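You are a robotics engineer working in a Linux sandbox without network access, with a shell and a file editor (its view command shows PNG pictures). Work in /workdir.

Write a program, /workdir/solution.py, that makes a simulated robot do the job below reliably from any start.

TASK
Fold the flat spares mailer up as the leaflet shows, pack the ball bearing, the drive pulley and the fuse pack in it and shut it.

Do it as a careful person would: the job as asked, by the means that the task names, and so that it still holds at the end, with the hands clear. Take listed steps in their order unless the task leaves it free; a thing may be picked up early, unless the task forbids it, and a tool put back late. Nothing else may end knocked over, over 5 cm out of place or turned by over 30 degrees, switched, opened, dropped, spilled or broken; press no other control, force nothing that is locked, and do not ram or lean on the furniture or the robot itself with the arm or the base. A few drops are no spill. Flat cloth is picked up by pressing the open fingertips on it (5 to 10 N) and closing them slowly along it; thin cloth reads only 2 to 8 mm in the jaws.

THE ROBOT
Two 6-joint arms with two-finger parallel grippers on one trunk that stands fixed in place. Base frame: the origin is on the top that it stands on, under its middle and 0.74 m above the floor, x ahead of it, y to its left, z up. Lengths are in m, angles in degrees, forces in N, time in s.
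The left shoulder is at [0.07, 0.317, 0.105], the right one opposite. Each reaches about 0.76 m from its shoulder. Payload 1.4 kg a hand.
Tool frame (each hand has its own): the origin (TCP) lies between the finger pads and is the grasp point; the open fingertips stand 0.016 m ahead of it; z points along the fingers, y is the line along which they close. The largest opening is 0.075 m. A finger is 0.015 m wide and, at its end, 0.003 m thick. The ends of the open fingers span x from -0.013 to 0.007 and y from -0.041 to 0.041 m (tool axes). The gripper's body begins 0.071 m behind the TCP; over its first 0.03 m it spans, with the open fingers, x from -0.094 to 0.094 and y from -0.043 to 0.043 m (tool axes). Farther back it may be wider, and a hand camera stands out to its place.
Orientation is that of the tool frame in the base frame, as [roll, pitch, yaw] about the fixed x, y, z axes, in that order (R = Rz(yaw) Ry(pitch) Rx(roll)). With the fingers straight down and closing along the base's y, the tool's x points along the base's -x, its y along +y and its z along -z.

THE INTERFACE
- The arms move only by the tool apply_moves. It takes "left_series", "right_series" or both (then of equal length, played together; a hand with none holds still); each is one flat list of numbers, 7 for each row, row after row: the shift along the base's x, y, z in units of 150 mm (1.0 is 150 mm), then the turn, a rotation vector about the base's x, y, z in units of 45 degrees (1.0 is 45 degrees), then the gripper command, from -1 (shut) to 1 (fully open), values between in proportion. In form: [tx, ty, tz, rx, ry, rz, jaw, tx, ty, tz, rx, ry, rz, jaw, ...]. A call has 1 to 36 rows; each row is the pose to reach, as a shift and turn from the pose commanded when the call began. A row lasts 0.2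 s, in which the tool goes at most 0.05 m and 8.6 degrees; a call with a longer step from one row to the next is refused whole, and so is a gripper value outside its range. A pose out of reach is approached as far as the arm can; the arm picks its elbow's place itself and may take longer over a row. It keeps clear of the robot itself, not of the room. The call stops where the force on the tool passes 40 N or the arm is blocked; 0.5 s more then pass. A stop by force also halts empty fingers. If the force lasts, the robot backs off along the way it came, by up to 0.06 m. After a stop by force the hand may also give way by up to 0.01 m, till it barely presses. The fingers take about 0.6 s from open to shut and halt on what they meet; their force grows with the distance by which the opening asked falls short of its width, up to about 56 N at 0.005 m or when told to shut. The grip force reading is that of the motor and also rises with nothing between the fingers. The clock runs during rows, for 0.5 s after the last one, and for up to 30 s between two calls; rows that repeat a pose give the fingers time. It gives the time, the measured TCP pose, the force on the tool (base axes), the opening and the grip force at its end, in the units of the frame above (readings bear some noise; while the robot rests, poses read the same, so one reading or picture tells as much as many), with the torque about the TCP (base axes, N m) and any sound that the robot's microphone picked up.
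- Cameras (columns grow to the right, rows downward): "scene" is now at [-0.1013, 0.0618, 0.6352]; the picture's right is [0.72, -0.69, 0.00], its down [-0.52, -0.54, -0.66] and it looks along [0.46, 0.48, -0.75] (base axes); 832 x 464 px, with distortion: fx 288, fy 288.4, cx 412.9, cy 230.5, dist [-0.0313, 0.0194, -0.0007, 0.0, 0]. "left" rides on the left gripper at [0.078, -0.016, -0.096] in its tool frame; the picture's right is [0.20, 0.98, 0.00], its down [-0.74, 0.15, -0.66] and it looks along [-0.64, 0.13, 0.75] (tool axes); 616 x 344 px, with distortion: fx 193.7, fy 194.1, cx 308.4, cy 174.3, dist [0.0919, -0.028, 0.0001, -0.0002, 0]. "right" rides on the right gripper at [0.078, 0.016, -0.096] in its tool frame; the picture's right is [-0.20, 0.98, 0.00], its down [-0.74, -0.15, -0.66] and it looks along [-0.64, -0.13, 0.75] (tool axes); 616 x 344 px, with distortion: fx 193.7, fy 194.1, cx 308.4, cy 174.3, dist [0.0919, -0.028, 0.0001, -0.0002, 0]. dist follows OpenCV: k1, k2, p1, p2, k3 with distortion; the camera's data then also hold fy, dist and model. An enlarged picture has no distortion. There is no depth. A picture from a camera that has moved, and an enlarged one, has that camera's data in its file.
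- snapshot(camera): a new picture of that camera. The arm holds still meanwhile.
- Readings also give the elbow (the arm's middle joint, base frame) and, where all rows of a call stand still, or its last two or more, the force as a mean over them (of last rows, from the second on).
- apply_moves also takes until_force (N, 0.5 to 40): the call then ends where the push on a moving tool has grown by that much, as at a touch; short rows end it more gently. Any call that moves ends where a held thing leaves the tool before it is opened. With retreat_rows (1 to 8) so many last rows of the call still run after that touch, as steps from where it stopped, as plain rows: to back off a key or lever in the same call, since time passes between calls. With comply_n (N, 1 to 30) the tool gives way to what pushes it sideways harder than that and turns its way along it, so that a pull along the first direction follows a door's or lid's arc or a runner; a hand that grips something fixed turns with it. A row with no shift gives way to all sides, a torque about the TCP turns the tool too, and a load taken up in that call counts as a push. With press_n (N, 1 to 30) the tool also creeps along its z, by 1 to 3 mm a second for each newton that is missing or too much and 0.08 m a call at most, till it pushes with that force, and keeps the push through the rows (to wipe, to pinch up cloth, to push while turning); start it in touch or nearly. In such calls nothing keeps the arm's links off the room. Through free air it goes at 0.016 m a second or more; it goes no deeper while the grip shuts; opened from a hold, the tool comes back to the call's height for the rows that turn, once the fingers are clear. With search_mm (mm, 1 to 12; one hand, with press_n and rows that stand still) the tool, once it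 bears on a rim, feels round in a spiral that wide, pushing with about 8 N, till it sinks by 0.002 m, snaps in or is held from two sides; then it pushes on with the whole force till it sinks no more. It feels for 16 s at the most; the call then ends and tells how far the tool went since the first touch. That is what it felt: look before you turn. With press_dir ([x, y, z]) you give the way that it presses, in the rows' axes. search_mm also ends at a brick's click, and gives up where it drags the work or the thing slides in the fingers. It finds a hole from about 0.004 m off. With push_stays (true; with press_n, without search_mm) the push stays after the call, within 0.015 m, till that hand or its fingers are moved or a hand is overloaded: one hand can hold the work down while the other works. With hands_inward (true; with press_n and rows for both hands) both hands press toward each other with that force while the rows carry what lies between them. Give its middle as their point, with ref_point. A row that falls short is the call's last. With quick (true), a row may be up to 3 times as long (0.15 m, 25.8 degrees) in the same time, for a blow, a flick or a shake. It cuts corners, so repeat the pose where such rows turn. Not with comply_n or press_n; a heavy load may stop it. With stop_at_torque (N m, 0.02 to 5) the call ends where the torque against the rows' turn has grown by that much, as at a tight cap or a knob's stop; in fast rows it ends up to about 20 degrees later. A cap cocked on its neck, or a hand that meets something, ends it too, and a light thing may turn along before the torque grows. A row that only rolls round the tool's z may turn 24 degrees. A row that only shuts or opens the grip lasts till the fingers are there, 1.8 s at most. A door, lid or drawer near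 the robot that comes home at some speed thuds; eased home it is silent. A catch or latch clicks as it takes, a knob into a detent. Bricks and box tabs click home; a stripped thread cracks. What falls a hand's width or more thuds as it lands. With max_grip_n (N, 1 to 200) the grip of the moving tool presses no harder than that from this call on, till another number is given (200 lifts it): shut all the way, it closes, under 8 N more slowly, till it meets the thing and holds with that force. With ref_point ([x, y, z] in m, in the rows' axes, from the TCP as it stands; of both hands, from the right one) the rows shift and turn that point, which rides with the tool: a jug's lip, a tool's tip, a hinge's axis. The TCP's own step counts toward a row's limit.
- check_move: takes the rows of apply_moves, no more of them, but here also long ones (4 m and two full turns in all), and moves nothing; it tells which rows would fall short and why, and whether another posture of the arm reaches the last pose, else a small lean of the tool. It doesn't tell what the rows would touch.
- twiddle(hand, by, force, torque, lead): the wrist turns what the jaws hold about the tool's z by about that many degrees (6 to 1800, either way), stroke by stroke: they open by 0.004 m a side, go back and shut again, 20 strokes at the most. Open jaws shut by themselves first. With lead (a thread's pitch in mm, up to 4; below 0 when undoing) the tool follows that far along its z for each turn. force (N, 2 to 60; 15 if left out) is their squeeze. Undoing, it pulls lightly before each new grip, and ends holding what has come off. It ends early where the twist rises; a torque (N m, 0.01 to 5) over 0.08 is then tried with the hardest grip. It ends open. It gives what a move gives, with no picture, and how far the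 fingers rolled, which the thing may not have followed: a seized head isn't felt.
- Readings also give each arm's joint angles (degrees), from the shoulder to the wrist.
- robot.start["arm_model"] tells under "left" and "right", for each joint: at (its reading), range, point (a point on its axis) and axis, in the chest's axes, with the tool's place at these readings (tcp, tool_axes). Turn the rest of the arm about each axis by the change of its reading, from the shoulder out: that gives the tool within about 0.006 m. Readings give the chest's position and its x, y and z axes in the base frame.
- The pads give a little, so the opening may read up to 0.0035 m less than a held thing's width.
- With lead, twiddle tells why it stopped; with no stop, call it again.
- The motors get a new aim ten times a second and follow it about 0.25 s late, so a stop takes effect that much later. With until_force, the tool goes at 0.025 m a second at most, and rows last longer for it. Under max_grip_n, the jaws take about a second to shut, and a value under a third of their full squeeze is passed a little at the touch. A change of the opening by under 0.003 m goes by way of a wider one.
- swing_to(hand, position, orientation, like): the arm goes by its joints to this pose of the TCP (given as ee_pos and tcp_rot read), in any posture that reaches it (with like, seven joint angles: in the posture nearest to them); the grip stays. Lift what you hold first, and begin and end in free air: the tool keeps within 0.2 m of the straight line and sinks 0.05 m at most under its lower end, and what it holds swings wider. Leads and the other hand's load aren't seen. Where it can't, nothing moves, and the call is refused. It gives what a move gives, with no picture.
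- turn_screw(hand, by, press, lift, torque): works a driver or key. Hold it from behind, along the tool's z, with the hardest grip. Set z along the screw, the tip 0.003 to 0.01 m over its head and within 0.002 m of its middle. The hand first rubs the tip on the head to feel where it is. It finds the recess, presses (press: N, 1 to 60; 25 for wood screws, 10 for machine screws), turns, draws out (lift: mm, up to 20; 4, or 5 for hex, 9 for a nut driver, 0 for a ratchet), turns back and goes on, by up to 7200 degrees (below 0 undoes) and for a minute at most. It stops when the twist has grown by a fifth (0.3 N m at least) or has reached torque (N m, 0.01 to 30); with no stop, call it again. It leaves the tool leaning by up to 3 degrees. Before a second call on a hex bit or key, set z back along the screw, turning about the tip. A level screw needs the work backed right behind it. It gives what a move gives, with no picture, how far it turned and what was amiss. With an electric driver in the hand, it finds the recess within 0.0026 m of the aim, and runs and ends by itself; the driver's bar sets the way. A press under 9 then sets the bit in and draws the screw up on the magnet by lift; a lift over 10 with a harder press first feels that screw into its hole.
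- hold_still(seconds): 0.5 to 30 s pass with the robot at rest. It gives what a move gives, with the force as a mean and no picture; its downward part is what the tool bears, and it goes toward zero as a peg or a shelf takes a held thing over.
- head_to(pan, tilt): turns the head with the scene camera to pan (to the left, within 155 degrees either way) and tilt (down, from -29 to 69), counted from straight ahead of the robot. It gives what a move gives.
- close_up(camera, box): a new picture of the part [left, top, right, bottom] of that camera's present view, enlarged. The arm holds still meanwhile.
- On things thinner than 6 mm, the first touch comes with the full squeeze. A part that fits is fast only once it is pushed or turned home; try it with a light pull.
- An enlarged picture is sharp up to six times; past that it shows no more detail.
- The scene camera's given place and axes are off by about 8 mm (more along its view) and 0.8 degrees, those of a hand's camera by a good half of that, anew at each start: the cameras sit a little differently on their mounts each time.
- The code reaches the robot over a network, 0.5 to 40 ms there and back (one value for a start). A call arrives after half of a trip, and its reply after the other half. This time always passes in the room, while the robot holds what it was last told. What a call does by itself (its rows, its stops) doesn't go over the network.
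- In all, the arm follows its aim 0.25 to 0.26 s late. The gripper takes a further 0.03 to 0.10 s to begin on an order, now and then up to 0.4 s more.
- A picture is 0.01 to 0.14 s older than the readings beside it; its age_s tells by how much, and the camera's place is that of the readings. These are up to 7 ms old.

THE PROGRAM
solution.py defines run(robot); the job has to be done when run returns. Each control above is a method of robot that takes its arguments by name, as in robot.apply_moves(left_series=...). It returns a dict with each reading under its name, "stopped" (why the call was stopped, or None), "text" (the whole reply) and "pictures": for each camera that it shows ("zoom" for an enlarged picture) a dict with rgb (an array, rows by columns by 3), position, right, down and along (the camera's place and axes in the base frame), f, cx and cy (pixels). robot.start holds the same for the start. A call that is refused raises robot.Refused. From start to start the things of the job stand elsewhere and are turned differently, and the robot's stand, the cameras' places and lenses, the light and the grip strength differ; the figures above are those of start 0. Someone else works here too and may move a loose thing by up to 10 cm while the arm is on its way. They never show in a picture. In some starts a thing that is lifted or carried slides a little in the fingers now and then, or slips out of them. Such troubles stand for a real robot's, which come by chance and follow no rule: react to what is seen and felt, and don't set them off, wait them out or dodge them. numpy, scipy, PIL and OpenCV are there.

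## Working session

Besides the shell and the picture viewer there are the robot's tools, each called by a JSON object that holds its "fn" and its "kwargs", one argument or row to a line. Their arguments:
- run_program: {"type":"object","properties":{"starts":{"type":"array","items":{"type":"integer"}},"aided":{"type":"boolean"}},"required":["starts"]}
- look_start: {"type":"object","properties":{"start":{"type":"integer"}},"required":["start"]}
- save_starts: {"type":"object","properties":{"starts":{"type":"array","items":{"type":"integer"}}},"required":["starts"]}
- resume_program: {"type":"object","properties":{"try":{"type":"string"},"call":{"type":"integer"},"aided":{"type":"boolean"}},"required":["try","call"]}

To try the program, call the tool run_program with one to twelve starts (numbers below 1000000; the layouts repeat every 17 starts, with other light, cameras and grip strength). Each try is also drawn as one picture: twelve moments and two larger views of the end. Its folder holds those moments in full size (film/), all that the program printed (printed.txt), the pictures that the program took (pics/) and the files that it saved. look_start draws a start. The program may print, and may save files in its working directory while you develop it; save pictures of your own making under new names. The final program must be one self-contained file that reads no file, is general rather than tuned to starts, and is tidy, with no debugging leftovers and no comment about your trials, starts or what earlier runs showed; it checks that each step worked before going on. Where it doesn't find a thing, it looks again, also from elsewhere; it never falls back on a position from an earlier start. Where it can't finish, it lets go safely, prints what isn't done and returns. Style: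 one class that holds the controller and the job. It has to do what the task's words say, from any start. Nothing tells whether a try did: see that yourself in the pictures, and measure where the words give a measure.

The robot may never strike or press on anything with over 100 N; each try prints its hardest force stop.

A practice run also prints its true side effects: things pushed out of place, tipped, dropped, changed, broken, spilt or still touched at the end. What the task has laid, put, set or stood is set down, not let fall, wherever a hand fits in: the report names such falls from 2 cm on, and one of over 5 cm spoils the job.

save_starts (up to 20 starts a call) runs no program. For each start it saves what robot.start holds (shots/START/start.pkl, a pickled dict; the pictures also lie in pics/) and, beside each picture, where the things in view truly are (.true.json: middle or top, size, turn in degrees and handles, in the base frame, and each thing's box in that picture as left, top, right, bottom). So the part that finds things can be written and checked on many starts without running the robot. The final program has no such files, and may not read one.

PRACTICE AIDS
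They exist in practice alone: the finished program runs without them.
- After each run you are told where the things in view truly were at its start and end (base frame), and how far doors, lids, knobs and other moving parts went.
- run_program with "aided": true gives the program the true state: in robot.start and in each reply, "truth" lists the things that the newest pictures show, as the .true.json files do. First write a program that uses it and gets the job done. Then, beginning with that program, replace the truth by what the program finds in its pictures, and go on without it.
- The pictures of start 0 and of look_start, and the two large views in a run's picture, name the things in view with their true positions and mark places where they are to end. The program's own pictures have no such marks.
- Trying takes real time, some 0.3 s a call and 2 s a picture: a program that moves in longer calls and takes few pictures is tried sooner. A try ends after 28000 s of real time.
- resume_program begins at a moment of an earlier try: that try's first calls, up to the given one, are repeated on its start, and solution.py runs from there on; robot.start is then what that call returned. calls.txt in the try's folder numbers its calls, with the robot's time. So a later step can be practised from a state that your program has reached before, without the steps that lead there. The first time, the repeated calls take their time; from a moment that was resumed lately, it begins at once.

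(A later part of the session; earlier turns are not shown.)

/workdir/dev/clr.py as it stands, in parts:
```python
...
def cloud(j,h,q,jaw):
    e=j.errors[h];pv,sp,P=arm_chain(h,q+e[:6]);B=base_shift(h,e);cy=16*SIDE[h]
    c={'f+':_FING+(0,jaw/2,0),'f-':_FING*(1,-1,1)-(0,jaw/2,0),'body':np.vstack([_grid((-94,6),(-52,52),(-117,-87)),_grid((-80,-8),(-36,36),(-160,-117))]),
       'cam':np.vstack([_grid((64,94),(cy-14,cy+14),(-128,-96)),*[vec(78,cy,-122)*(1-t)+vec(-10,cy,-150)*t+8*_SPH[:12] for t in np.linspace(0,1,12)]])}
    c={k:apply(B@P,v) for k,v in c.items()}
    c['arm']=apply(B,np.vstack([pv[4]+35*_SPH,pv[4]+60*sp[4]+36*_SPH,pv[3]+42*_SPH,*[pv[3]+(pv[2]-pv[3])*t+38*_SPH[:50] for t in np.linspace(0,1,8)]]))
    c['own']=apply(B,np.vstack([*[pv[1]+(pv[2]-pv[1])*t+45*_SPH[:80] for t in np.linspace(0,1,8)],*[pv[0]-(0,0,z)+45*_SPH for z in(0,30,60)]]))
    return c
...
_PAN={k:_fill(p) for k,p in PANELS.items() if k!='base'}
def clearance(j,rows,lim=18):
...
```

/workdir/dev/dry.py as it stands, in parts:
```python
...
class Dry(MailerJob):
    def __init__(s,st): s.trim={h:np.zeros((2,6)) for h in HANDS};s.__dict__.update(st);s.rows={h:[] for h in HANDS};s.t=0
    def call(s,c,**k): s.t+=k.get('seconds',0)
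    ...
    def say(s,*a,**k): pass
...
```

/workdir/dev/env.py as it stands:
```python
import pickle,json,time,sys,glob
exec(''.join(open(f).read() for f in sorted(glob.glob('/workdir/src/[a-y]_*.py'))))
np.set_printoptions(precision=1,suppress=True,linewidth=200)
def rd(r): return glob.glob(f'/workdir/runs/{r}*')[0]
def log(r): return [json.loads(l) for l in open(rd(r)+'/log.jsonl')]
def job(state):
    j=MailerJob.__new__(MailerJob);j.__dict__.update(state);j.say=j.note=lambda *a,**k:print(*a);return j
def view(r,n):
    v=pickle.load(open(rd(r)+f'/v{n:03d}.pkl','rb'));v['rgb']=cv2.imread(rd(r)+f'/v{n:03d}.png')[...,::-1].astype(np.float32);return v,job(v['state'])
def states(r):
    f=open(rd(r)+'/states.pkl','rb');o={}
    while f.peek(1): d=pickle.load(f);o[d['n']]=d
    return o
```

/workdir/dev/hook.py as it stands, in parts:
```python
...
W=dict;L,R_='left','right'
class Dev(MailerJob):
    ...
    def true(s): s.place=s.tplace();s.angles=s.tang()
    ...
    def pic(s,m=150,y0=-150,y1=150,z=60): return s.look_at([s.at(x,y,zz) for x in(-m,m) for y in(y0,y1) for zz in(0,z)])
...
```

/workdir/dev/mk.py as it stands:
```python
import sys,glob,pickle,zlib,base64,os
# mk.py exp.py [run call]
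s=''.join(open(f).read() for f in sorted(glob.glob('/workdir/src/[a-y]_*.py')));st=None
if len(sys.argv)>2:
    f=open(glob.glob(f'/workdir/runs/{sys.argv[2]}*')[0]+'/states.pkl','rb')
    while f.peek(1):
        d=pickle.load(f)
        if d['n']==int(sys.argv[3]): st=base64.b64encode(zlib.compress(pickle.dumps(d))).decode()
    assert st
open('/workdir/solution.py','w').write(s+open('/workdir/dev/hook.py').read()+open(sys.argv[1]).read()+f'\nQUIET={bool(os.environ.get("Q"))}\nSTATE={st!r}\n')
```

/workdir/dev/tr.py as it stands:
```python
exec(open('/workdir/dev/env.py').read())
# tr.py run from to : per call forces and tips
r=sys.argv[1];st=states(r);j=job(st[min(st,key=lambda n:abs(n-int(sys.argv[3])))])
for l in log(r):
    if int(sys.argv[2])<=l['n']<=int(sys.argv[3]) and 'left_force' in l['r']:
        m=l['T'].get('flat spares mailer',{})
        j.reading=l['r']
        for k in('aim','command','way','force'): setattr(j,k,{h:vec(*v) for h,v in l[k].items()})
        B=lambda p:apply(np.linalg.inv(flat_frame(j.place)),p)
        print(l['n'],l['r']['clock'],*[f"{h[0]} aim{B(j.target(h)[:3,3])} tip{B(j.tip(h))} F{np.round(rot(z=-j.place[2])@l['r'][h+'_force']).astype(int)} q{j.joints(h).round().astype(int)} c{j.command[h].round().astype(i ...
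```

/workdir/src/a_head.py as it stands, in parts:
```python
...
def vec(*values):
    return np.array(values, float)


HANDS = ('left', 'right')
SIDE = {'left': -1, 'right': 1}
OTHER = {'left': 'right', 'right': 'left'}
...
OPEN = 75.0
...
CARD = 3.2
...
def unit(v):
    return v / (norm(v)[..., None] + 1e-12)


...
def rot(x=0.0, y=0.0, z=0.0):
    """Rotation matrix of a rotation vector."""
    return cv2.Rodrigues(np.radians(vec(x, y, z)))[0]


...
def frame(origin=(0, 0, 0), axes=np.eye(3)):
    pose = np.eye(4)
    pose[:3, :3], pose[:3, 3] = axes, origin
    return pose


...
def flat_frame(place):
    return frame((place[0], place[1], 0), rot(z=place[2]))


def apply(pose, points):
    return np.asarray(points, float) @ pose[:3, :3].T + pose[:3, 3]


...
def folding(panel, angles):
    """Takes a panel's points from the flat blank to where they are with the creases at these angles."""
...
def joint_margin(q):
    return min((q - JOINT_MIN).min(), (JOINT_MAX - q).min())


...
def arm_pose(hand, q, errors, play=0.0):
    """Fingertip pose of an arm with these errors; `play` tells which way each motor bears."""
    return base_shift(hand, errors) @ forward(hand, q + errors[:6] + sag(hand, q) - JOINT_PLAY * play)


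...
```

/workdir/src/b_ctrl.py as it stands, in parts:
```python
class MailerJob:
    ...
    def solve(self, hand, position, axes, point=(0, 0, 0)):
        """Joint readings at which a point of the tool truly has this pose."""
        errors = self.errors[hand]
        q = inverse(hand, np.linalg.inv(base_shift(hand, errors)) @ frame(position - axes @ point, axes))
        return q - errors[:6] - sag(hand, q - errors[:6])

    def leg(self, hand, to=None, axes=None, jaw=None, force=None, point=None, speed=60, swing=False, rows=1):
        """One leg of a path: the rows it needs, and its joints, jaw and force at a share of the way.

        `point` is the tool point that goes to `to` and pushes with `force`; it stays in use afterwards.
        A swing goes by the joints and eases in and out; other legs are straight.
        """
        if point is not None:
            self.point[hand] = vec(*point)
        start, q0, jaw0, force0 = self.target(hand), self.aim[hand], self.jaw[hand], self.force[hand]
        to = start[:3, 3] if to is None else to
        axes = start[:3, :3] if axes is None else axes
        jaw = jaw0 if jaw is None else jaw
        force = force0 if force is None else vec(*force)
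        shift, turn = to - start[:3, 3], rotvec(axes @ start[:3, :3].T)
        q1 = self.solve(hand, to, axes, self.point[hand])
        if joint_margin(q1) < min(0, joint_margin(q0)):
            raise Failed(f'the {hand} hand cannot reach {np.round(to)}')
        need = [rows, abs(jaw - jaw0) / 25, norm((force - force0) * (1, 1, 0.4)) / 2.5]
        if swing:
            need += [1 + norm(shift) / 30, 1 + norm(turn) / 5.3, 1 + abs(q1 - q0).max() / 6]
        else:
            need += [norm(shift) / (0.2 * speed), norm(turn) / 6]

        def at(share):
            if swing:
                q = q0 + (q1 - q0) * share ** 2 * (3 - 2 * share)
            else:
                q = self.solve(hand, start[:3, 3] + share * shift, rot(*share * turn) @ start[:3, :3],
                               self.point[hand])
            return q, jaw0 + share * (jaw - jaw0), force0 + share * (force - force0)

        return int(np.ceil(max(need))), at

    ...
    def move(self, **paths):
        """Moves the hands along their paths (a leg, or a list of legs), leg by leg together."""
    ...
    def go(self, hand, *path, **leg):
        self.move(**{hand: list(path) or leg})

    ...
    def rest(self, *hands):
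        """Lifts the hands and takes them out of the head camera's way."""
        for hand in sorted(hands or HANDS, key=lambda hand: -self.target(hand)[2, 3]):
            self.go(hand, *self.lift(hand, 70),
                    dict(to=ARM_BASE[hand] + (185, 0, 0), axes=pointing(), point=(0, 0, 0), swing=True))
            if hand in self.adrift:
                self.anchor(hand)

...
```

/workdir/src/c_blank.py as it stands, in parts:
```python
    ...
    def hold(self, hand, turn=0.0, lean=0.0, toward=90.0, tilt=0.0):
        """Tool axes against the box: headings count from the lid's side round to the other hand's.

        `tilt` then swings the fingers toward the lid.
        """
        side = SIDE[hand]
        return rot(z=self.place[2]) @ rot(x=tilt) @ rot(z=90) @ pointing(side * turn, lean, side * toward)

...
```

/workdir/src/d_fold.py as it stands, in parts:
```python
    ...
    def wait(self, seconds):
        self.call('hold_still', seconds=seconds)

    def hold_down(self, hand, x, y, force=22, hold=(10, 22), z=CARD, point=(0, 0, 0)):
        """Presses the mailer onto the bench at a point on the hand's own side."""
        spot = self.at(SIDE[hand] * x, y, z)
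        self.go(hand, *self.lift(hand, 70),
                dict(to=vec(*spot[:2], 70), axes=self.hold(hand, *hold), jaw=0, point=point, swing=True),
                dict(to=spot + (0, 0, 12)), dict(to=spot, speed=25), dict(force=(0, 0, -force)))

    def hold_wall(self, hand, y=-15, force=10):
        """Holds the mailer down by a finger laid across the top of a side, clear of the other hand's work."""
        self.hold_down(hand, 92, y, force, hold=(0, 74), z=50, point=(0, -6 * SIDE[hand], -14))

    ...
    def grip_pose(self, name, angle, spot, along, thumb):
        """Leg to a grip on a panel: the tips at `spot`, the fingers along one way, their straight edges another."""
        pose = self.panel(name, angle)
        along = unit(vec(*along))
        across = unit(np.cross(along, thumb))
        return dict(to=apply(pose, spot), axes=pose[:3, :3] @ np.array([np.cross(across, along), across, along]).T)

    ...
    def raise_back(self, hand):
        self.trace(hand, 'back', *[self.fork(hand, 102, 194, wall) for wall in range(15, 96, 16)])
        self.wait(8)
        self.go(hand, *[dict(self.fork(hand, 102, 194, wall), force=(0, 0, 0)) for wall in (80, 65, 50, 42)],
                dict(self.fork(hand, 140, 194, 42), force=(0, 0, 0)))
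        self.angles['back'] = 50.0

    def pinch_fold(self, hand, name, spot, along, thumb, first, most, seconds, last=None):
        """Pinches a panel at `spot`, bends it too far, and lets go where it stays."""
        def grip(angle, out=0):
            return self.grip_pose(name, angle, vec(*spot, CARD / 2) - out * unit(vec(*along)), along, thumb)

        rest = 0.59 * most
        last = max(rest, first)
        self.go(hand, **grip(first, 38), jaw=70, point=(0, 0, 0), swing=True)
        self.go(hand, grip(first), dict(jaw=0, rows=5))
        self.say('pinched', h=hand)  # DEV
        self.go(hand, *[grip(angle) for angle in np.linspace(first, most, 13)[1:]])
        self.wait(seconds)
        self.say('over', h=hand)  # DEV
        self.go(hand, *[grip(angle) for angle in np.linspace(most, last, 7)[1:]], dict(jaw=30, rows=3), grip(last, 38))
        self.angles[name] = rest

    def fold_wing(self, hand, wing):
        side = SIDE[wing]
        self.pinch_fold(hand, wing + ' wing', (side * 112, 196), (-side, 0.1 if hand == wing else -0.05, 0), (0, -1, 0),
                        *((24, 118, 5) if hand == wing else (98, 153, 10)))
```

{"fn": "resume_program", "kwargs": {
  "try": "050_start4",
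  "call": 252,
  "aided": true
}}

```text
start 4: the program ran to its end; ended at 726 s after 23 calls; force stops 0; side effects: kit box right dust is still touched; picture: runs/051_start4/film.png
truly, at the start (base frame, m): flat spares mailer middle [0.258, 0.089, 0.002], turned -12.0 degrees; ball bearing middle [0.223, 0.487, 0.009], turned 112.0 degrees; flat spares mailer inside top [0.258, 0.09, 0.003], turned -12.0 degrees; drive pulley middle [0.384, -0.153, 0.009], turned -179.0 degrees; fuse pack middle [0.193, 0.609, 0.009], turned 1.0 degrees; flat spares mailer right lid wing middle [0.398, 0.248, 0.002], turned to 0.0 degrees (shut 90.0, open 0.0); flat spares mailer lid flap middle [0.312, 0.348, 0.002], turned to 0.0 degrees (shut 90.0, open 0.0); flat spares mailer lid middle [0.295, 0.266, 0.002], turned to -0.0 degrees (shut 90.0, open 0.0); flat spares mailer right back ear middle [0.39, 0.156, 0.002], turned to 0.0 degrees (shut 90.0, open 0.0); flat spares mailer back wall middle [0.277, 0.18, 0.002], turned to -0.0 degrees (shut 90.0, open 0.0); flat spares mailer left lid wing middle [0.193, 0.29, 0.002], turned to 0.0 degrees (shut 90.0, open 0.0); flat spares mailer right side middle [0.371, 0.065, 0.002], turned to 0.0 degrees (shut 90.0, open 0.0); flat spares mailer left back ear middle [0.164, 0.203, 0.002], turned to 0.0 degrees (shut 90.0, open 0.0); flat spares mailer right front ear middle [0.352, -0.028, 0.002], turned to -0.0 degrees (shut 90.0, open 0.0); flat spares mailer inner wall middle [0.228, -0.056, 0.002], turned to 0.0 degrees (shut 90.0, open 0.0); flat spares mailer left side middle [0.145, 0.112, 0.002], turned to 0.0 degrees (shut 90.0, open 0.0)
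truly, at the end (base frame, m): flat spares mailer middle [0.235, 0.038, 0.002], turned -84.0 degrees; ball bearing middle [0.223, 0.487, 0.009], turned 112.0 degrees; flat spares mailer inside top [0.236, 0.038, 0.004], turned -84.0 degrees; drive pulley middle [0.39, -0.168, 0.009], turned -171.0 degrees; fuse pack middle [0.193, 0.609, 0.009], turned 1.0 degrees; flat spares mailer right lid wing middle [0.429, -0.046, 0.009], turned to 22.7 degrees (shut 90.0, open 0.0); flat spares mailer left side middle [0.225, 0.13, 0.027], turned to 89.3 degrees (shut 90.0, open 0.0); flat spares mailer left back ear middle [0.291, 0.109, 0.027], turned to 94.4 degrees (shut 90.0, open 0.0); flat spares mailer left front ear middle [0.163, 0.094, 0.026], turned to 89.6 degrees (shut 90.0, open 0.0); flat spares mailer back wall middle [0.328, 0.048, 0.003], turned to -0.4 degrees (shut 90.0, open 0.0); flat spares mailer lid middle [0.415, 0.057, 0.002], turned to -1.1 degrees (shut 90.0, open 0.0); flat spares mailer left lid wing middle [0.407, 0.161, 0.002], turned to 1.0 degrees (shut 90.0, open 0.0); flat spares mailer right back ear middle [0.305, -0.02, 0.027], turned to 94.1 degrees (shut 90.0, open 0.0); flat spares mailer lid flap middle [0.498, 0.065, 0.0], turned to 0.0 degrees (shut 90.0, open 0.0); flat spares mailer inner wall middle [0.173, 0.032, 0.027], turned to 94.7 degrees (shut 90.0, open 0.0); flat spares mailer front wall middle [0.166, 0.031, 0.026], turned to 89.4 degrees (shut 90.0, open 0.0)
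truly, parts that move: flat spares mailer right lid wing turns from 90 (shut) to 0 (open) degrees: 0 at the start, 0 to 22.7 on the way, 22.7 at the end; flat spares mailer lid flap turns from 90 (shut) to 0 (open) degrees: 0 at the start, 0 to 0 on the way, 0 at the end; flat spares mailer lid turns from 90 (shut) to 0 (open) degrees: -0 at the start, -1.1 to 1.2 on the way, -1.1 at the end; flat spares mailer right back ear turns from 90 (shut) to 0 (open) degrees: 0 at the start, 0 to 157.6 on the way, 94.1 at the end; flat spares mailer back wall turns from 90 (shut) to 0 (open) degrees: -0 at the start, -0.9 to 1.1 on the way, -0.4 at the end; flat spares mailer left lid wing turns from 90 (shut) to 0 (open) degrees: 0 at the start, 0 to 1 on the way, 1 at the end; flat spares mailer right side turns from 90 (shut) to 0 (open) degrees: 0 at the start, 0 to 89.4 on the way, 89.1 at the end; flat spares mailer left back ear turns from 90 (shut) to 0 (open) degrees: 0 at the start, 0 to 158 on the way, 94.4 at the end
[255] pinched l:[-56.8 66.8 33.4] F[-1 0 3] o2 | 278,43,2,-87,0
[257] over l:[-79.4 34.2 32.6] F[3 2 1] o2 | 278,43,2,-87,0 lbe=158
[260] | 278,43,2,-87,0 lbe=95
[262] lifted l:[-92.1 8.6 58.3] F[-1 2 -5] o2 r:[146. 195.8 9.] F[2 0 3] o75 | 279,44,32,-88,6 bw=-1
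[264] down l:[-91.7 12. 73.6] F[1 -1 -2] o25 r:[102.6 195.3 8.] F[1 4 2] o75 | 279,44,8,-87,4 bw=1 l=1 rlw=1
[265] | 279,22,9,-82,4
[271] 114,188.7,23.1 F-0,-12,-1 1/1/2 ;266 118,187.1,49.2 F1,12,1 1/1/2 ;267 116,187.7,83.5 F1,10,2 1/1/2 ;268 117,187.7,103.9 F1,8,2 1/1/2 ;269 115,134.6,121.0 F0,5,2 -1/1/1 ;270 120,96.2,120.5 F2,5,2 -1/1/1 ;271 | 235,40,2,-86,0 bw=-1
[273] | 235,40,2,-86,0 l=-0
[275] pinched r:[110.1 200.8 15.8] F[1 1 4] o2 | 235,38,2,-84,1 llw=1 rlw=23
[275] FAILED the right hand cannot reach [419. -29. 24.] l:[-106.7 39.2 5.2] F[1 1 4] o0 r:[110.1 200.8 15.8] F[1 1 4] o2 | 235,38,2,-84,1
FAILED 275 the right hand cannot reach [419. -29.  24.]
[275] end t= 726.5 | 235,38,2,-84,1
```

```bash
cd /workdir && python3 dev/tr.py 051 263 266; ls runs/051_start4/film; sed -n 1,40p runs/051_start4/calls.txt | tail -5; tail -25 runs/051_start4/calls.txt | cut -c1-100
```

```text
263 690.5 l aim[-117.7   19.6   73.6] tip[-118.4   19.1   72.6] F[-1  2 -4] q[-35   2 113  56   3 -38] c[-35   1 112  57   3 -39] r aim[ 99.3 185.2   5. ] tip[ 99.7 185.3   9.5] F[0 5 2] q[15 50 68 46 53 22] c[16 50 69 45 52 23]
264 694.2 l aim[-118.2   21.4   88.7] tip[-117.3   23.2   87.5] F[ 1 -1 -2] q[-32   7 105  64  -2 -35] c[-31   6 104  65  -3 -35] r aim[ 99.3 185.2   5. ] tip[100.  186.5   8. ] F[1 3 2] q[15 50 69 46 53 22] c[16 50 69 45 52 23]
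265 699.6 l aim[-113.6    6.9   50. ] tip[-125.9    5.1    8.5] F[0 0 3] q[  0   8 148  13 -63  -7] c[  0   9 148  13 -61  -6] r aim[ 99.3 185.2   5. ] tip[100.8 187.7   6.3] F[1 4 1] q[15 50 69 45 52 22] c[16 50 69 45 52 23]
266 701.0 l aim[-113.6    6.9   50. ] tip[-127.3    5.6    5.3] F[0 0 4] q[  0   8 148  13 -62  -7] c[  0   9 148  13 -61  -6] r aim[102.  193.7  19.2] tip[102.  197.3  25.2] F[  0 -12  -1] q[16 53 56 60 54  1] c[16 55 54 62 56 -2]
00_594s.png
01_594s.png
02_629s.png
03_629s.png
04_629s.png
05_666s.png
06_666s.png
07_702s.png
08_702s.png
09_702s.png
10_726s.png
11_726s.png
36 55.2 s close_up
37 58.0 s apply_moves
38 58.0 s snapshot
39 58.3 s snapshot
40 62.9 s apply_moves
251 633.8 s apply_moves
252 639.2 s apply_moves
253 646.1 s apply_moves
254 650.3 s apply_moves
255 653.0 s apply_moves
256 656.0 s apply_moves
257 666.5 s hold_still
258 671.2 s apply_moves
259 676.0 s apply_moves
260 681.7 s apply_moves
261 684.9 s apply_moves
262 688.8 s apply_moves
263 690.5 s apply_moves
264 694.2 s apply_moves
265 699.6 s apply_moves
266 701.0 s apply_moves
267 702.3 s apply_moves
268 703.6 s apply_moves
269 705.0 s apply_moves
270 706.3 s apply_moves
271 707.5 s apply_moves
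272 716.0 s hold_still
273 719.5 s apply_moves
274 722.6 s apply_moves
275 726.5 s apply_moves
```

View /workdir/runs/051_start4/film.png

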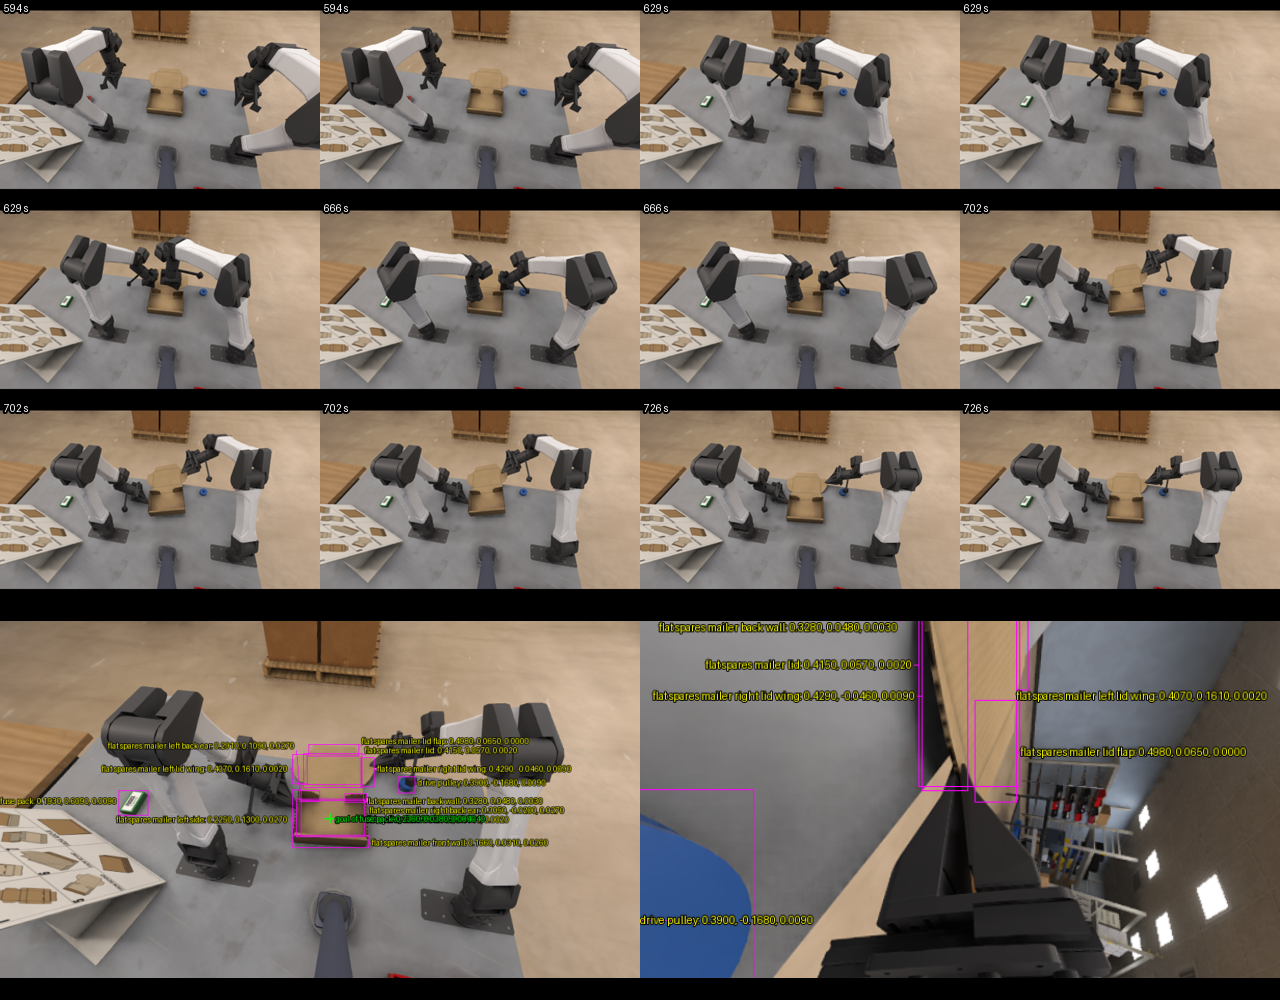

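```bash
cd /workdir && cat > dev/t1.py <<'E'
exec(open('/workdir/dev/env.py').read())
j=job(states('051')[264]);h='left'
j.place=vec(279,44,-87)+states('051')[260]['place']*0
j.place=states('051')[264]['place']
n,at=j.leg(h,to=j.at(-92,-5,70),axes=j.hold(h,0,74),jaw=0,point=(0,6,-14),swing=True)
for i in range(n+1):
    q=at(i/n)[0];print(apply(np.linalg.inv(flat_frame(j.place)),arm_pose(h,q,j.errors[h])[:3,3]),end=' ')
E
python3 dev/t1.py
```

```text
[-92.5  10.   74.8] [-91.7   9.6  73.3] [-89.4   8.6  69.3] [-85.9   7.3  63.8] [-81.5   6.   57.9] [-76.9   4.8  52.6] [-72.5   4.   48.9] [-69.    3.4  47.1] [-66.8   2.9  47.6] [-66.1   2.4  50. ] [-67.    1.4  53.9] [-69.    0.1  58.7] [-71.6  -1.5  63.6] [-74.2  -3.2  67.9] [-76.1  -4.5  70.8] [-76.9  -5.   71.9] 
```

```bash
cd /workdir && python3 - <<'E'
s=open('src/b_ctrl.py').read()
old=s[s.index("            if swing:\n                q = q0"):s.index("            return q, jaw0")]
new='''            if swing:
                eased = share ** 2 * (3 - 2 * share)
                pose = arm_pose(hand, q0 + (q1 - q0) * eased, self.errors[hand]) @ frame(self.point[hand])
                dip = max(0, start[2, 3] + eased * shift[2] - pose[2, 3])
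                for rise in np.linspace(dip, 0, 9):
                    q = self.solve(hand, pose[:3, 3] + (0, 0, rise), pose[:3, :3], self.point[hand])
                    if joint_margin(q) > 0:
                        break
            else:
                q = self.solve(hand, start[:3, 3] + share * shift, rot(*share * turn) @ start[:3, :3],
                               self.point[hand])
'''
s=s.replace(old,new).replace("A swing goes by the joints and eases in and out; other legs are straight.","A swing goes by the joints, without dipping, and eases in and out; other legs are straight.")
open('src/b_ctrl.py','w').write(s)
E
cat > dev/x.py <<'E'


def main(s):
    s.WATCH=('back','lid','right wing');R='right';s.true()
    s.hold_wall(L,-5,15);s.true();s.say(h=L)
    s.raise_back(R);s.true();s.say()
    if s.angles['back']<30: return
    s.fold_wing(R,R);s.rest();s.pic(y1=250);s.true();s.say()
    s.hold_wall(R);s.fold_wing(L,L);s.true();s.say()
    s.fold_wing(L,R);s.go(L,to=s.at(-90,110,150),axes=s.hold(L,0,35,0),swing=True);s.rest();s.true();s.say()
    s.hold_wall(L);s.go(R,to=s.at(90,100,150),axes=s.hold(R,0,35,0),swing=True);s.fold_wing(R,L);s.true();s.say()
E
python3 dev/dry.py dev/x.py 051 264 && python3 dev/mk.py dev/x.py 051 264
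```

```text
hold_down {'l':[-92,-5,50]} lf:ls=2
pinch_fold {'r':[110,143,105]} rf:rw=1
hold_down {'r':[92,-15,50]} rf:rs=2
pinch_fold {'l':[-110,143,105]} lf:lw=1
pinch_fold {'l':[83,131,115]} lf:rw=1
pinch_fold {'l':[65,142,106]} lb:lid=6 lb:flap=5
pinch_fold {'l':[78,104,140]} lf:rw=1
hold_down {'l':[-92,-15,50]} lf:ls=2
pinch_fold {'r':[-83,131,115]} rf:lw=1
pinch_fold {'r':[-65,142,106]} rb:lid=6 rb:flap=6
pinch_fold {'r':[-78,104,140]} rf:lw=1
dry time 136
```

{"fn": "resume_program", "kwargs": {
  "try": "051_start4",
  "call": 264,
  "aided": true
}}

```text
start 4: the program ran to its end; ended at 719 s after 9 calls; force stops 0; side effects: kit box left side is still touched; picture: runs/052_start4/film.png
truly, at the start (base frame, m): flat spares mailer middle [0.258, 0.089, 0.002], turned -12.0 degrees; ball bearing middle [0.223, 0.487, 0.009], turned 112.0 degrees; flat spares mailer inside top [0.258, 0.09, 0.003], turned -12.0 degrees; drive pulley middle [0.384, -0.153, 0.009], turned -179.0 degrees; fuse pack middle [0.193, 0.609, 0.009], turned 1.0 degrees; flat spares mailer right lid wing middle [0.398, 0.248, 0.002], turned to 0.0 degrees (shut 90.0, open 0.0); flat spares mailer lid flap middle [0.312, 0.348, 0.002], turned to 0.0 degrees (shut 90.0, open 0.0); flat spares mailer lid middle [0.295, 0.266, 0.002], turned to -0.0 degrees (shut 90.0, open 0.0); flat spares mailer right back ear middle [0.39, 0.156, 0.002], turned to 0.0 degrees (shut 90.0, open 0.0); flat spares mailer back wall middle [0.277, 0.18, 0.002], turned to -0.0 degrees (shut 90.0, open 0.0); flat spares mailer left lid wing middle [0.193, 0.29, 0.002], turned to 0.0 degrees (shut 90.0, open 0.0); flat spares mailer right side middle [0.371, 0.065, 0.002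], turned to 0.0 degrees (shut 90.0, open 0.0); flat spares mailer left back ear middle [0.164, 0.203, 0.002], turned to 0.0 degrees (shut 90.0, open 0.0); flat spares mailer right front ear middle [0.352, -0.028, 0.002], turned to -0.0 degrees (shut 90.0, open 0.0); flat spares mailer inner wall middle [0.228, -0.056, 0.002], turned to 0.0 degrees (shut 90.0, open 0.0); flat spares mailer left side middle [0.145, 0.112, 0.002], turned to 0.0 degrees (shut 90.0, open 0.0)
truly, at the end (base frame, m): flat spares mailer middle [0.28, 0.153, 0.104], turned 97.0 degrees; flat spares mailer inside top [0.282, 0.154, 0.104], turned 97.0 degrees; drive pulley middle [0.39, -0.168, 0.009], turned -171.0 degrees; fuse pack middle [0.193, 0.609, 0.009], turned 1.0 degrees; flat spares mailer left side middle [0.283, 0.128, 0.013], turned to 90.1 degrees (shut 90.0, open 0.0); flat spares mailer left back ear middle [0.345, 0.149, 0.037], turned to 94.5 degrees (shut 90.0, open 0.0); flat spares mailer inner wall middle [0.216, 0.167, 0.092], turned to 94.7 degrees (shut 90.0, open 0.0); flat spares mailer wall top middle [0.21, 0.186, 0.08], turned to 84.4 degrees (shut 90.0, open 0.0); flat spares mailer front wall middle [0.209, 0.165, 0.092], turned to 89.4 degrees (shut 90.0, open 0.0); flat spares mailer back wall middle [0.373, 0.164, 0.104], turned to 0.6 degrees (shut 90.0, open 0.0); flat spares mailer right front ear middle [0.209, 0.197, 0.146], turned to 89.6 degrees (shut 90.0, open 0.0); flat spares mailer right back ear middle [0.337, 0.213, 0.148], turned to 94.0 degrees (shut 90.0, open 0.0); flat spares mailer right side middle [0.272, 0.219, 0.172], turned to 89.1 degrees (shut 90.0, open 0.0); flat spares mailer left lid wing middle [0.469, 0.124, 0.013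], turned to 0.4 degrees (shut 90.0, open 0.0); flat spares mailer lid middle [0.46, 0.176, 0.104], turned to 0.3 degrees (shut 90.0, open 0.0); flat spares mailer right lid wing middle [0.457, 0.229, 0.194], turned to 1.4 degrees (shut 90.0, open 0.0)
truly, parts that move: flat spares mailer right lid wing turns from 90 (shut) to 0 (open) degrees: 0 at the start, 0 to 3 on the way, 1.4 at the end; flat spares mailer lid flap turns from 90 (shut) to 0 (open) degrees: 0 at the start, 0 to 0 on the way, 0 at the end; flat spares mailer lid turns from 90 (shut) to 0 (open) degrees: -0 at the start, -0 to 9 on the way, 0.3 at the end; flat spares mailer right back ear turns from 90 (shut) to 0 (open) degrees: 0 at the start, 0 to 94.4 on the way, 94 at the end; flat spares mailer back wall turns from 90 (shut) to 0 (open) degrees: -0 at the start, -0.9 to 12.2 on the way, 0.6 at the end; flat spares mailer left lid wing turns from 90 (shut) to 0 (open) degrees: 0 at the start, 0 to 3.3 on the way, 0.4 at the end; flat spares mailer right side turns from 90 (shut) to 0 (open) degrees: 0 at the start, 0 to 89.3 on the way, 89.1 at the end; flat spares mailer left back ear turns from 90 (shut) to 0 (open) degrees: 0 at the start, 0 to 158 on the way, 94.5 at the end
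[265] l:[-92.4 -4.9 46.7] F[0 1 16] o0 | 279,44,8,-87,4
[271] 104,192.2,5.6 F-1,9,-2 4/2/1 ;266 105,193.2,23.9 F-0,10,-0 12/9/3 ;267 99,182.7,73.1 F-0,10,1 7/4/2 ;268 97,150.4,95.7 F0,8,2 8/4/1 ;269 98,111.1,113.2 F1,7,2 8/4/1 ;270 97,71.7,120.2 F0,6,2 8/4/1 ;271 | 275,41,46,-89,29 bw=8 llw=3 ls=90 l=4
[273] | 280,153,104,97,120 bw=1 llw=0 l=0
[273] end t= 719.4 | 280,153,104,97,120
```

```bash
cd /workdir && python3 - <<'E'
s=open('src/d_fold.py').read()
s=s[:s.index("    def pinch_fold")]+'''    def pinch_fold(self, grips, first, most, seconds):
        """Pinches panels, bends them too far, and lets go where they stay.

        `grips` gives for each hand the panel, the spot on it, and the two ways of grip_pose.
        """
        def path(hand, angles, out=0, **more):
            name, spot, along, thumb = grips[hand]
            spot = vec(*spot, CARD / 2) - out * unit(vec(*along))
            return [dict(self.grip_pose(name, angle, spot, along, thumb), **more) for angle in angles]

        rest = 0.59 * most
        last = max(rest, first)
        self.move(**{hand: path(hand, [first], 38, jaw=OPEN, point=(0, 0, 0), swing=True) for hand in grips})
        self.move(**{hand: path(hand, [first]) + [dict(jaw=0, rows=5)] for hand in grips})
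        self.say('pinched', h=list(grips))  # DEV
        self.move(**{hand: path(hand, np.linspace(first, most, 13)[1:]) for hand in grips})
        self.wait(seconds)
        self.say('over', h=list(grips))  # DEV
        self.move(**{hand: path(hand, np.linspace(most, last, 7)[1:]) + [dict(jaw=30, rows=3)] + path(hand, [last], 38)
                     for hand in grips})
        self.angles.update({name: rest for name, *_ in grips.values()})

    def wing_grip(self, hand, wing):
        side = SIDE[wing]
        return wing + ' wing', (side * 112, 196), (-side, 0.1 if hand == wing else -0.05, 0), (0, -1, 0)
'''
open('src/d_fold.py','w').write(s)
E
cat > dev/x.py <<'E'


def main(s):
    s.WATCH=('back','lid','right wing');R='right';s.true()
    s.hold_down(L,25,-10,20,hold=(90,35,90,5));s.true();s.say(h=L)
    s.SWEEP=[dict(back=92)];s.raise_back(R);s.SWEEP=[{}];s.true();s.say()
    if s.angles['back']<30: return
    s.rest();s.pic(y1=250);s.true();s.say()
    s.pinch_fold({h:s.wing_grip(h,h) for h in HANDS},24,96,5);s.rest();s.pic(y1=250);s.true();s.say()
    for h in HANDS:
        o=OTHER[h];via=W(to=s.at(SIDE[h]*90,100,150),axes=s.hold(h,0,35,0),swing=True)
        s.hold_wall(o);s.go(h,via);s.pinch_fold({h:s.wing_grip(h,o)},95,153,10);s.go(h,via);s.rest();s.true();s.say()
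    s.pic(y1=250)
E
python3 dev/dry.py dev/x.py 051 264 && python3 dev/mk.py dev/x.py 051 264
```

```text
hold_down {'l':[-25,-10,3]} lf:inner=0
trace {'r':[102,61,126]} rf:lid=1 rf:rw=1
pinch_fold {'l':[-110,143,105],'r':[110,143,105]} lf:lw=1 rf:rw=1
pinch_fold {'l':[-84,131,115],'r':[84,131,115]} Larm-Rarm=3
hold_down {'r':[92,-15,50]} rf:rs=2
pinch_fold {'l':[85,131,115]} lf:rw=2
pinch_fold {'l':[65,142,106]} lb:lid=6 lb:flap=5
pinch_fold {'l':[81,103,141]} lf:rw=2
hold_down {'l':[-92,-15,50]} lf:ls=2
pinch_fold {'r':[-85,131,115]} rf:lw=3
pinch_fold {'r':[-65,142,106]} rb:lid=6 rb:flap=6
pinch_fold {'r':[-81,103,141]} rf:lw=3
dry time 137
```

```bash
cd /workdir && cat > dev/t1.py <<'E'
exec(open('/workdir/dev/env.py').read());exec(open('/workdir/dev/clr.py').read())
j=job(states('050')[252]);j.angles['back']=50
for g in (0.1,-0.1):
 for a,b in [(80,80),(85,85),(90,90),(96,96),(70,105),(60,112),(50,118)]:
  row={}
  for h,an in zip(HANDS,(a,b)):
    side=SIDE[h];l=j.grip_pose(h+' wing',an,(side*112,196,1.6),(-side,g,0),(0,-1,0));row[h]=(j.solve(h,l['to'],l['axes']),0)
  print(g,a,b,{k:v for k,v in clearance(j,[row],60).items() if k[0]=='L'})
E
python3 dev/t1.py
```

```text
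0.1 80 80 {}
0.1 85 85 {}
0.1 90 90 {'Larm-Rarm': 48}
0.1 96 96 {'Lbody-Rbody': 39, 'Lbody-Rarm': 33, 'Larm-Rbody': 33, 'Larm-Rarm': 3}
0.1 70 105 {'Lbody-Rarm': 55}
0.1 60 112 {'Lbody-Rarm': 47}
0.1 50 118 {'Lbody-Rarm': 41}
-0.1 80 80 {}
-0.1 85 85 {}
-0.1 90 90 {'Larm-Rarm': 44}
-0.1 96 96 {'Lbody-Rbody': 40, 'Lbody-Rarm': 32, 'Larm-Rbody': 34, 'Larm-Rarm': 3}
-0.1 70 105 {'Lbody-Rarm': 51}
-0.1 60 112 {'Lbody-Rarm': 43}
-0.1 50 118 {'Lbody-Rarm': 37}
```

```bash
cd /workdir && python3 - <<'E'
s=open('src/d_fold.py').read()
s=s.replace("path(hand, [first]) + [dict(jaw=0, rows=5)] for hand in grips})","path(hand, [first], -10) + [dict(jaw=14, rows=5)] + path(hand, [first])\n                     + [dict(jaw=0, rows=4)] for hand in grips})")
open('src/d_fold.py','w').write(s)
E
sed -i 's/24,96,5/24,88,6/; s/25,-10,20,hold=(90,35,90,5)/25,5,20,hold=(90,35,90,0)/' dev/x.py
python3 dev/dry.py dev/x.py 051 264 && python3 dev/mk.py dev/x.py 051 264
```

```text
trace {'r':[102,61,126]} lb:lid=6 lb:lw=8 la:lid=2 la:flap=2 rf:lid=1 rf:rw=1
pinch_fold {'l':[-110,143,105],'r':[110,143,105]} lf:lw=1 rf:rw=1
hold_down {'r':[92,-15,50]} rf:rs=2
pinch_fold {'l':[85,131,115]} lf:rw=1
pinch_fold {'l':[65,142,106]} lb:lid=6 lb:flap=5
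hold_down {'l':[-92,-15,50]} lf:ls=2
pinch_fold {'r':[-85,131,115]} rf:lw=1
pinch_fold {'r':[-65,142,106]} rb:lid=6 rb:flap=6
dry time 140
```

```bash
cd /workdir && sed -i 's/25,5,20,hold=(90,35,90,0)/25,3,20,hold=(90,35,90,6)/' dev/x.py
python3 dev/dry.py dev/x.py 051 264 | head -3 && python3 dev/mk.py dev/x.py 051 264
```

```text
hold_down {'l':[-25,3,3]} lf:inner=0
trace {'r':[102,61,126]} la:flap=4 rf:lid=1 rf:rw=1
pinch_fold {'l':[-110,143,105],'r':[110,143,105]} lf:lw=1 rf:rw=1
```

```bash
cd /workdir && cat > dev/t1.py <<'E'
exec(open('/workdir/dev/env.py').read())
for t in (0,6):
  j=job(states('051')[264]);h='left'
  n,at=j.leg(h,to=j.at(-25,3,70),axes=j.hold(h,90,35,90,t),jaw=0,point=(0,0,0),swing=True)
  for i in range(0,n+1,3):
    q=at(i/n)[0];print(apply(np.linalg.inv(flat_frame(j.place)),arm_pose(h,q,j.errors[h])[:3,3]).round(),q.round())
E
python3 dev/t1.py
```

```text
[-93.  10.  75.] [-32.   7. 105.  65.  -2. -35.]
[-89.   8.  74.] [-32.   6. 106.  63.  -4. -30.]
[-80.   4.  74.] [-33.   3. 109.  59.  -8. -17.]
[-68.   2.  73.] [-35.  -0. 112.  53. -13.   0.]
[-52.   2.  71.] [-37.  -3. 117.  46. -19.  18.]
[-36.   3.  71.] [-38.  -6. 121.  40. -24.  33.]
[-26.   3.  70.] [-39.  -8. 123.  36. -27.  41.]
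[-93.  10.  75.] [-32.   7. 105.  65.  -2. -35.]
[-90.   8.  74.] [-32.   6. 106.  63.  -3. -31.]
[-82.   5.  74.] [-34.   3. 109.  58.  -6. -19.]
[-70.   3.  73.] [-36.  -1. 113.  52. -10.  -3.]
[-55.   3.  72.] [-38.  -6. 118.  45. -15.  14.]
[-39.   3.  71.] [-40.  -9. 123.  38. -19.  29.]
[-28.   3.  70.] [-41. -12. 127.  33. -21.  39.]
```

```bash
cd /workdir && cat > dev/t1.py <<'E'
exec(open('/workdir/dev/env.py').read());exec(open('/workdir/dev/clr.py').read())
j=job(states('051')[264]);h='left';B=lambda p:apply(np.linalg.inv(flat_frame(j.place)),p)
q=j.solve(h,j.at(-25,3,3),j.hold(h,90,35,90,6));c=cloud(j,h,q,0)
for k in('f+','f-','body'): print(k,B(c[k]).min(0),B(c[k]).max(0))
P=apply(folding('inner',j.angles),_PAN['inner']);print(P.min(0),P.max(0),j.angles)
E
python3 dev/t1.py
```

```text
f+ [-78.3  -8.4   1.9] [ -2.2  24.2 124.4]
f- [-78.3 -35.4   1.7] [ -2.2   5.1 121.4]
body [-109.4  -63.7   66.5] [  3.1  48.8 185. ]
[-86.2 -62.9   3.1] [ 86.2 -61.7  50.4] {'front': 89.4, 'top': 84.5, 'inner': 94.6, 'back': -0.0, 'lid': 0.2, 'flap': 0.0, 'left side': 89.2, 'right side': 89.2, 'left wing': 0.5, 'right wing': 0.3, 'left front ear': 89.6, 'right front ear': 89.6, 'left back ear': 94.6, 'right back ear': 94.3}
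```

```bash
cd /workdir && cat > dev/t1.py <<'E'
exec(open('/workdir/dev/env.py').read());exec(open('/workdir/dev/clr.py').read())
j=job(states('051')[264]);h='left';B=lambda p:apply(np.linalg.inv(flat_frame(j.place)),p)
rows=[];ld=j.lead
j.lead=lambda h:(rows.append((j.aim[h],j.jaw[h])),ld(h))[1];j.send=lambda r:0
j.hold_down(h,25,3,20,hold=(90,35,90,6))
for q,jw in rows:
    w=clearance(j,[{h:(q,jw),'right':(j.aim['right'],75)}])
    if w: print(q.round(),B(arm_pose(h,q,j.errors[h])[:3,3]),w)
E
python3 dev/t1.py
```

```text
[-41.  -7. 139.  15. -22.  41.] [-25.    3.    7.2] {'lf:inner': 2}
[-41.  -7. 139.  14. -22.  41.] [-25.    3.    3.2] {'lf:inner': 0}
[-41.  -7. 139.  14. -22.  41.] [-25.    2.9   3.2] {'lf:inner': 0}
[-41.  -7. 139.  14. -22.  41.] [-25.    2.9   3.2] {'lf:inner': 0}
[-41.  -7. 139.  14. -22.  41.] [-25.    2.9   3.2] {'lf:inner': 0}
[-41.  -7. 139.  14. -22.  41.] [-25.    2.9   3.2] {'lf:inner': 0}
```

```bash
cd /workdir && cat >> dev/t1.py <<'E'
print(jw);c=cloud(j,h,q,jw)
for k in('f+','f-'): print(B(c[k]).min(0),B(c[k]).max(0))
E
python3 dev/t1.py | tail -3; grep -n "jaw" src/b_ctrl.py | head -20
```

```text
0.0
[-78.3  -8.3   2.1] [ -2.2  24.2 124.6]
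[-78.3 -35.4   1.9] [ -2.2   5.  121.5]
12:        self.jaw = {hand: OPEN for hand in HANDS}
69:    def leg(self, hand, to=None, axes=None, jaw=None, force=None, point=None, speed=60, swing=False, rows=1):
70:        """One leg of a path: the rows it needs, and its joints, jaw and force at a share of the way.
77:        start, q0, jaw0, force0 = self.target(hand), self.aim[hand], self.jaw[hand], self.force[hand]
80:        jaw = jaw0 if jaw is None else jaw
86:        need = [rows, abs(jaw - jaw0) / 25, norm((force - force0) * (1, 1, 0.4)) / 2.5]
104:            return q, jaw0 + share * (jaw - jaw0), force0 + share * (force - force0)
123:                    q, self.jaw[hand], self.force[hand] = at((i + 1) / count)
127:                    rows[hand].append((self.lead(hand), self.jaw[hand]))
134:        """Plays rows of joint commands and jaw openings, splitting those that are too long."""
142:            fine += [{hand: (last[hand] + (q - last[hand]) * (i + 1) / parts, jaw)
143:                      for hand, (q, jaw) in zip(rows, row)} for i in range(parts)]
150:                    self.command[hand], jaw = row[hand]
153:                                np.clip(2 * jaw / OPEN - 1, -1, 1)]
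159:                standing = {hand: (self.command[hand], self.jaw[hand]) for hand in HANDS}
181:                    rows[hand] = [(self.lead(hand), self.jaw[hand])] * 2
```

```bash
cd /workdir && cat >> dev/t1.py <<'E'
P=apply(flat_frame(j.place)@folding('inner',j.angles),_PAN['inner']);t=cKDTree(P)
for k in('f+','f-'):
    d,i=t.query(c[k]);print(d.min(),B(c[k][d.argmin()]),B(P[i[d.argmin()]]))
print(clearance(j,[{h:(q,jw),'right':(j.aim['right'],75)}]),j.angles,getattr(j,'SWEEP',0))
E
python3 dev/t1.py | tail -3
```

```text
62.17802818344517 [-17.8  -1.1  56.8] [-18.1 -62.9  50.4]
38.045634737499704 [-76.6 -28.8  67.1] [-75.6 -62.9  50.4]
{'lf:inner': 0} {'front': 89.4, 'top': 84.5, 'inner': 94.6, 'back': -0.0, 'lid': 0.2, 'flap': 0.0, 'left side': 89.2, 'right side': 89.2, 'left wing': 0.5, 'right wing': 0.3, 'left front ear': 89.6, 'right front ear': 89.6, 'left back ear': 94.6, 'right back ear': 94.3} [{'front': 88, 'top': 0, 'inner': 90}, {'front': 88, 'top': 15, 'inner': 90}, {'front': 88, 'top': 30, 'inner': 90}, {'front': 88, 'top': 45, 'inner': 90}, {'front': 88, 'top': 60, 'inner': 90}, {'front': 88, 'top': 75, 'inner': 90}]
```

```bash
cd /workdir && sed -i 's/s.__dict__.update(st);s.rows/s.__dict__.update(st);s.SWEEP=[{}];s.rows/' dev/dry.py && sed -i 's/25,3,20,hold=(90,35,90,6)/25,0,20,hold=(90,35,90,9)/' dev/x.py
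python3 dev/dry.py dev/x.py 051 264 | head -3 && python3 dev/mk.py dev/x.py 051 264
```

```text
trace {'r':[102,61,126]} rf:lid=1 rf:rw=1
pinch_fold {'l':[-110,143,105],'r':[110,143,105]} lf:lw=1 rf:rw=1
hold_down {'r':[92,-15,50]} rf:rs=2
```

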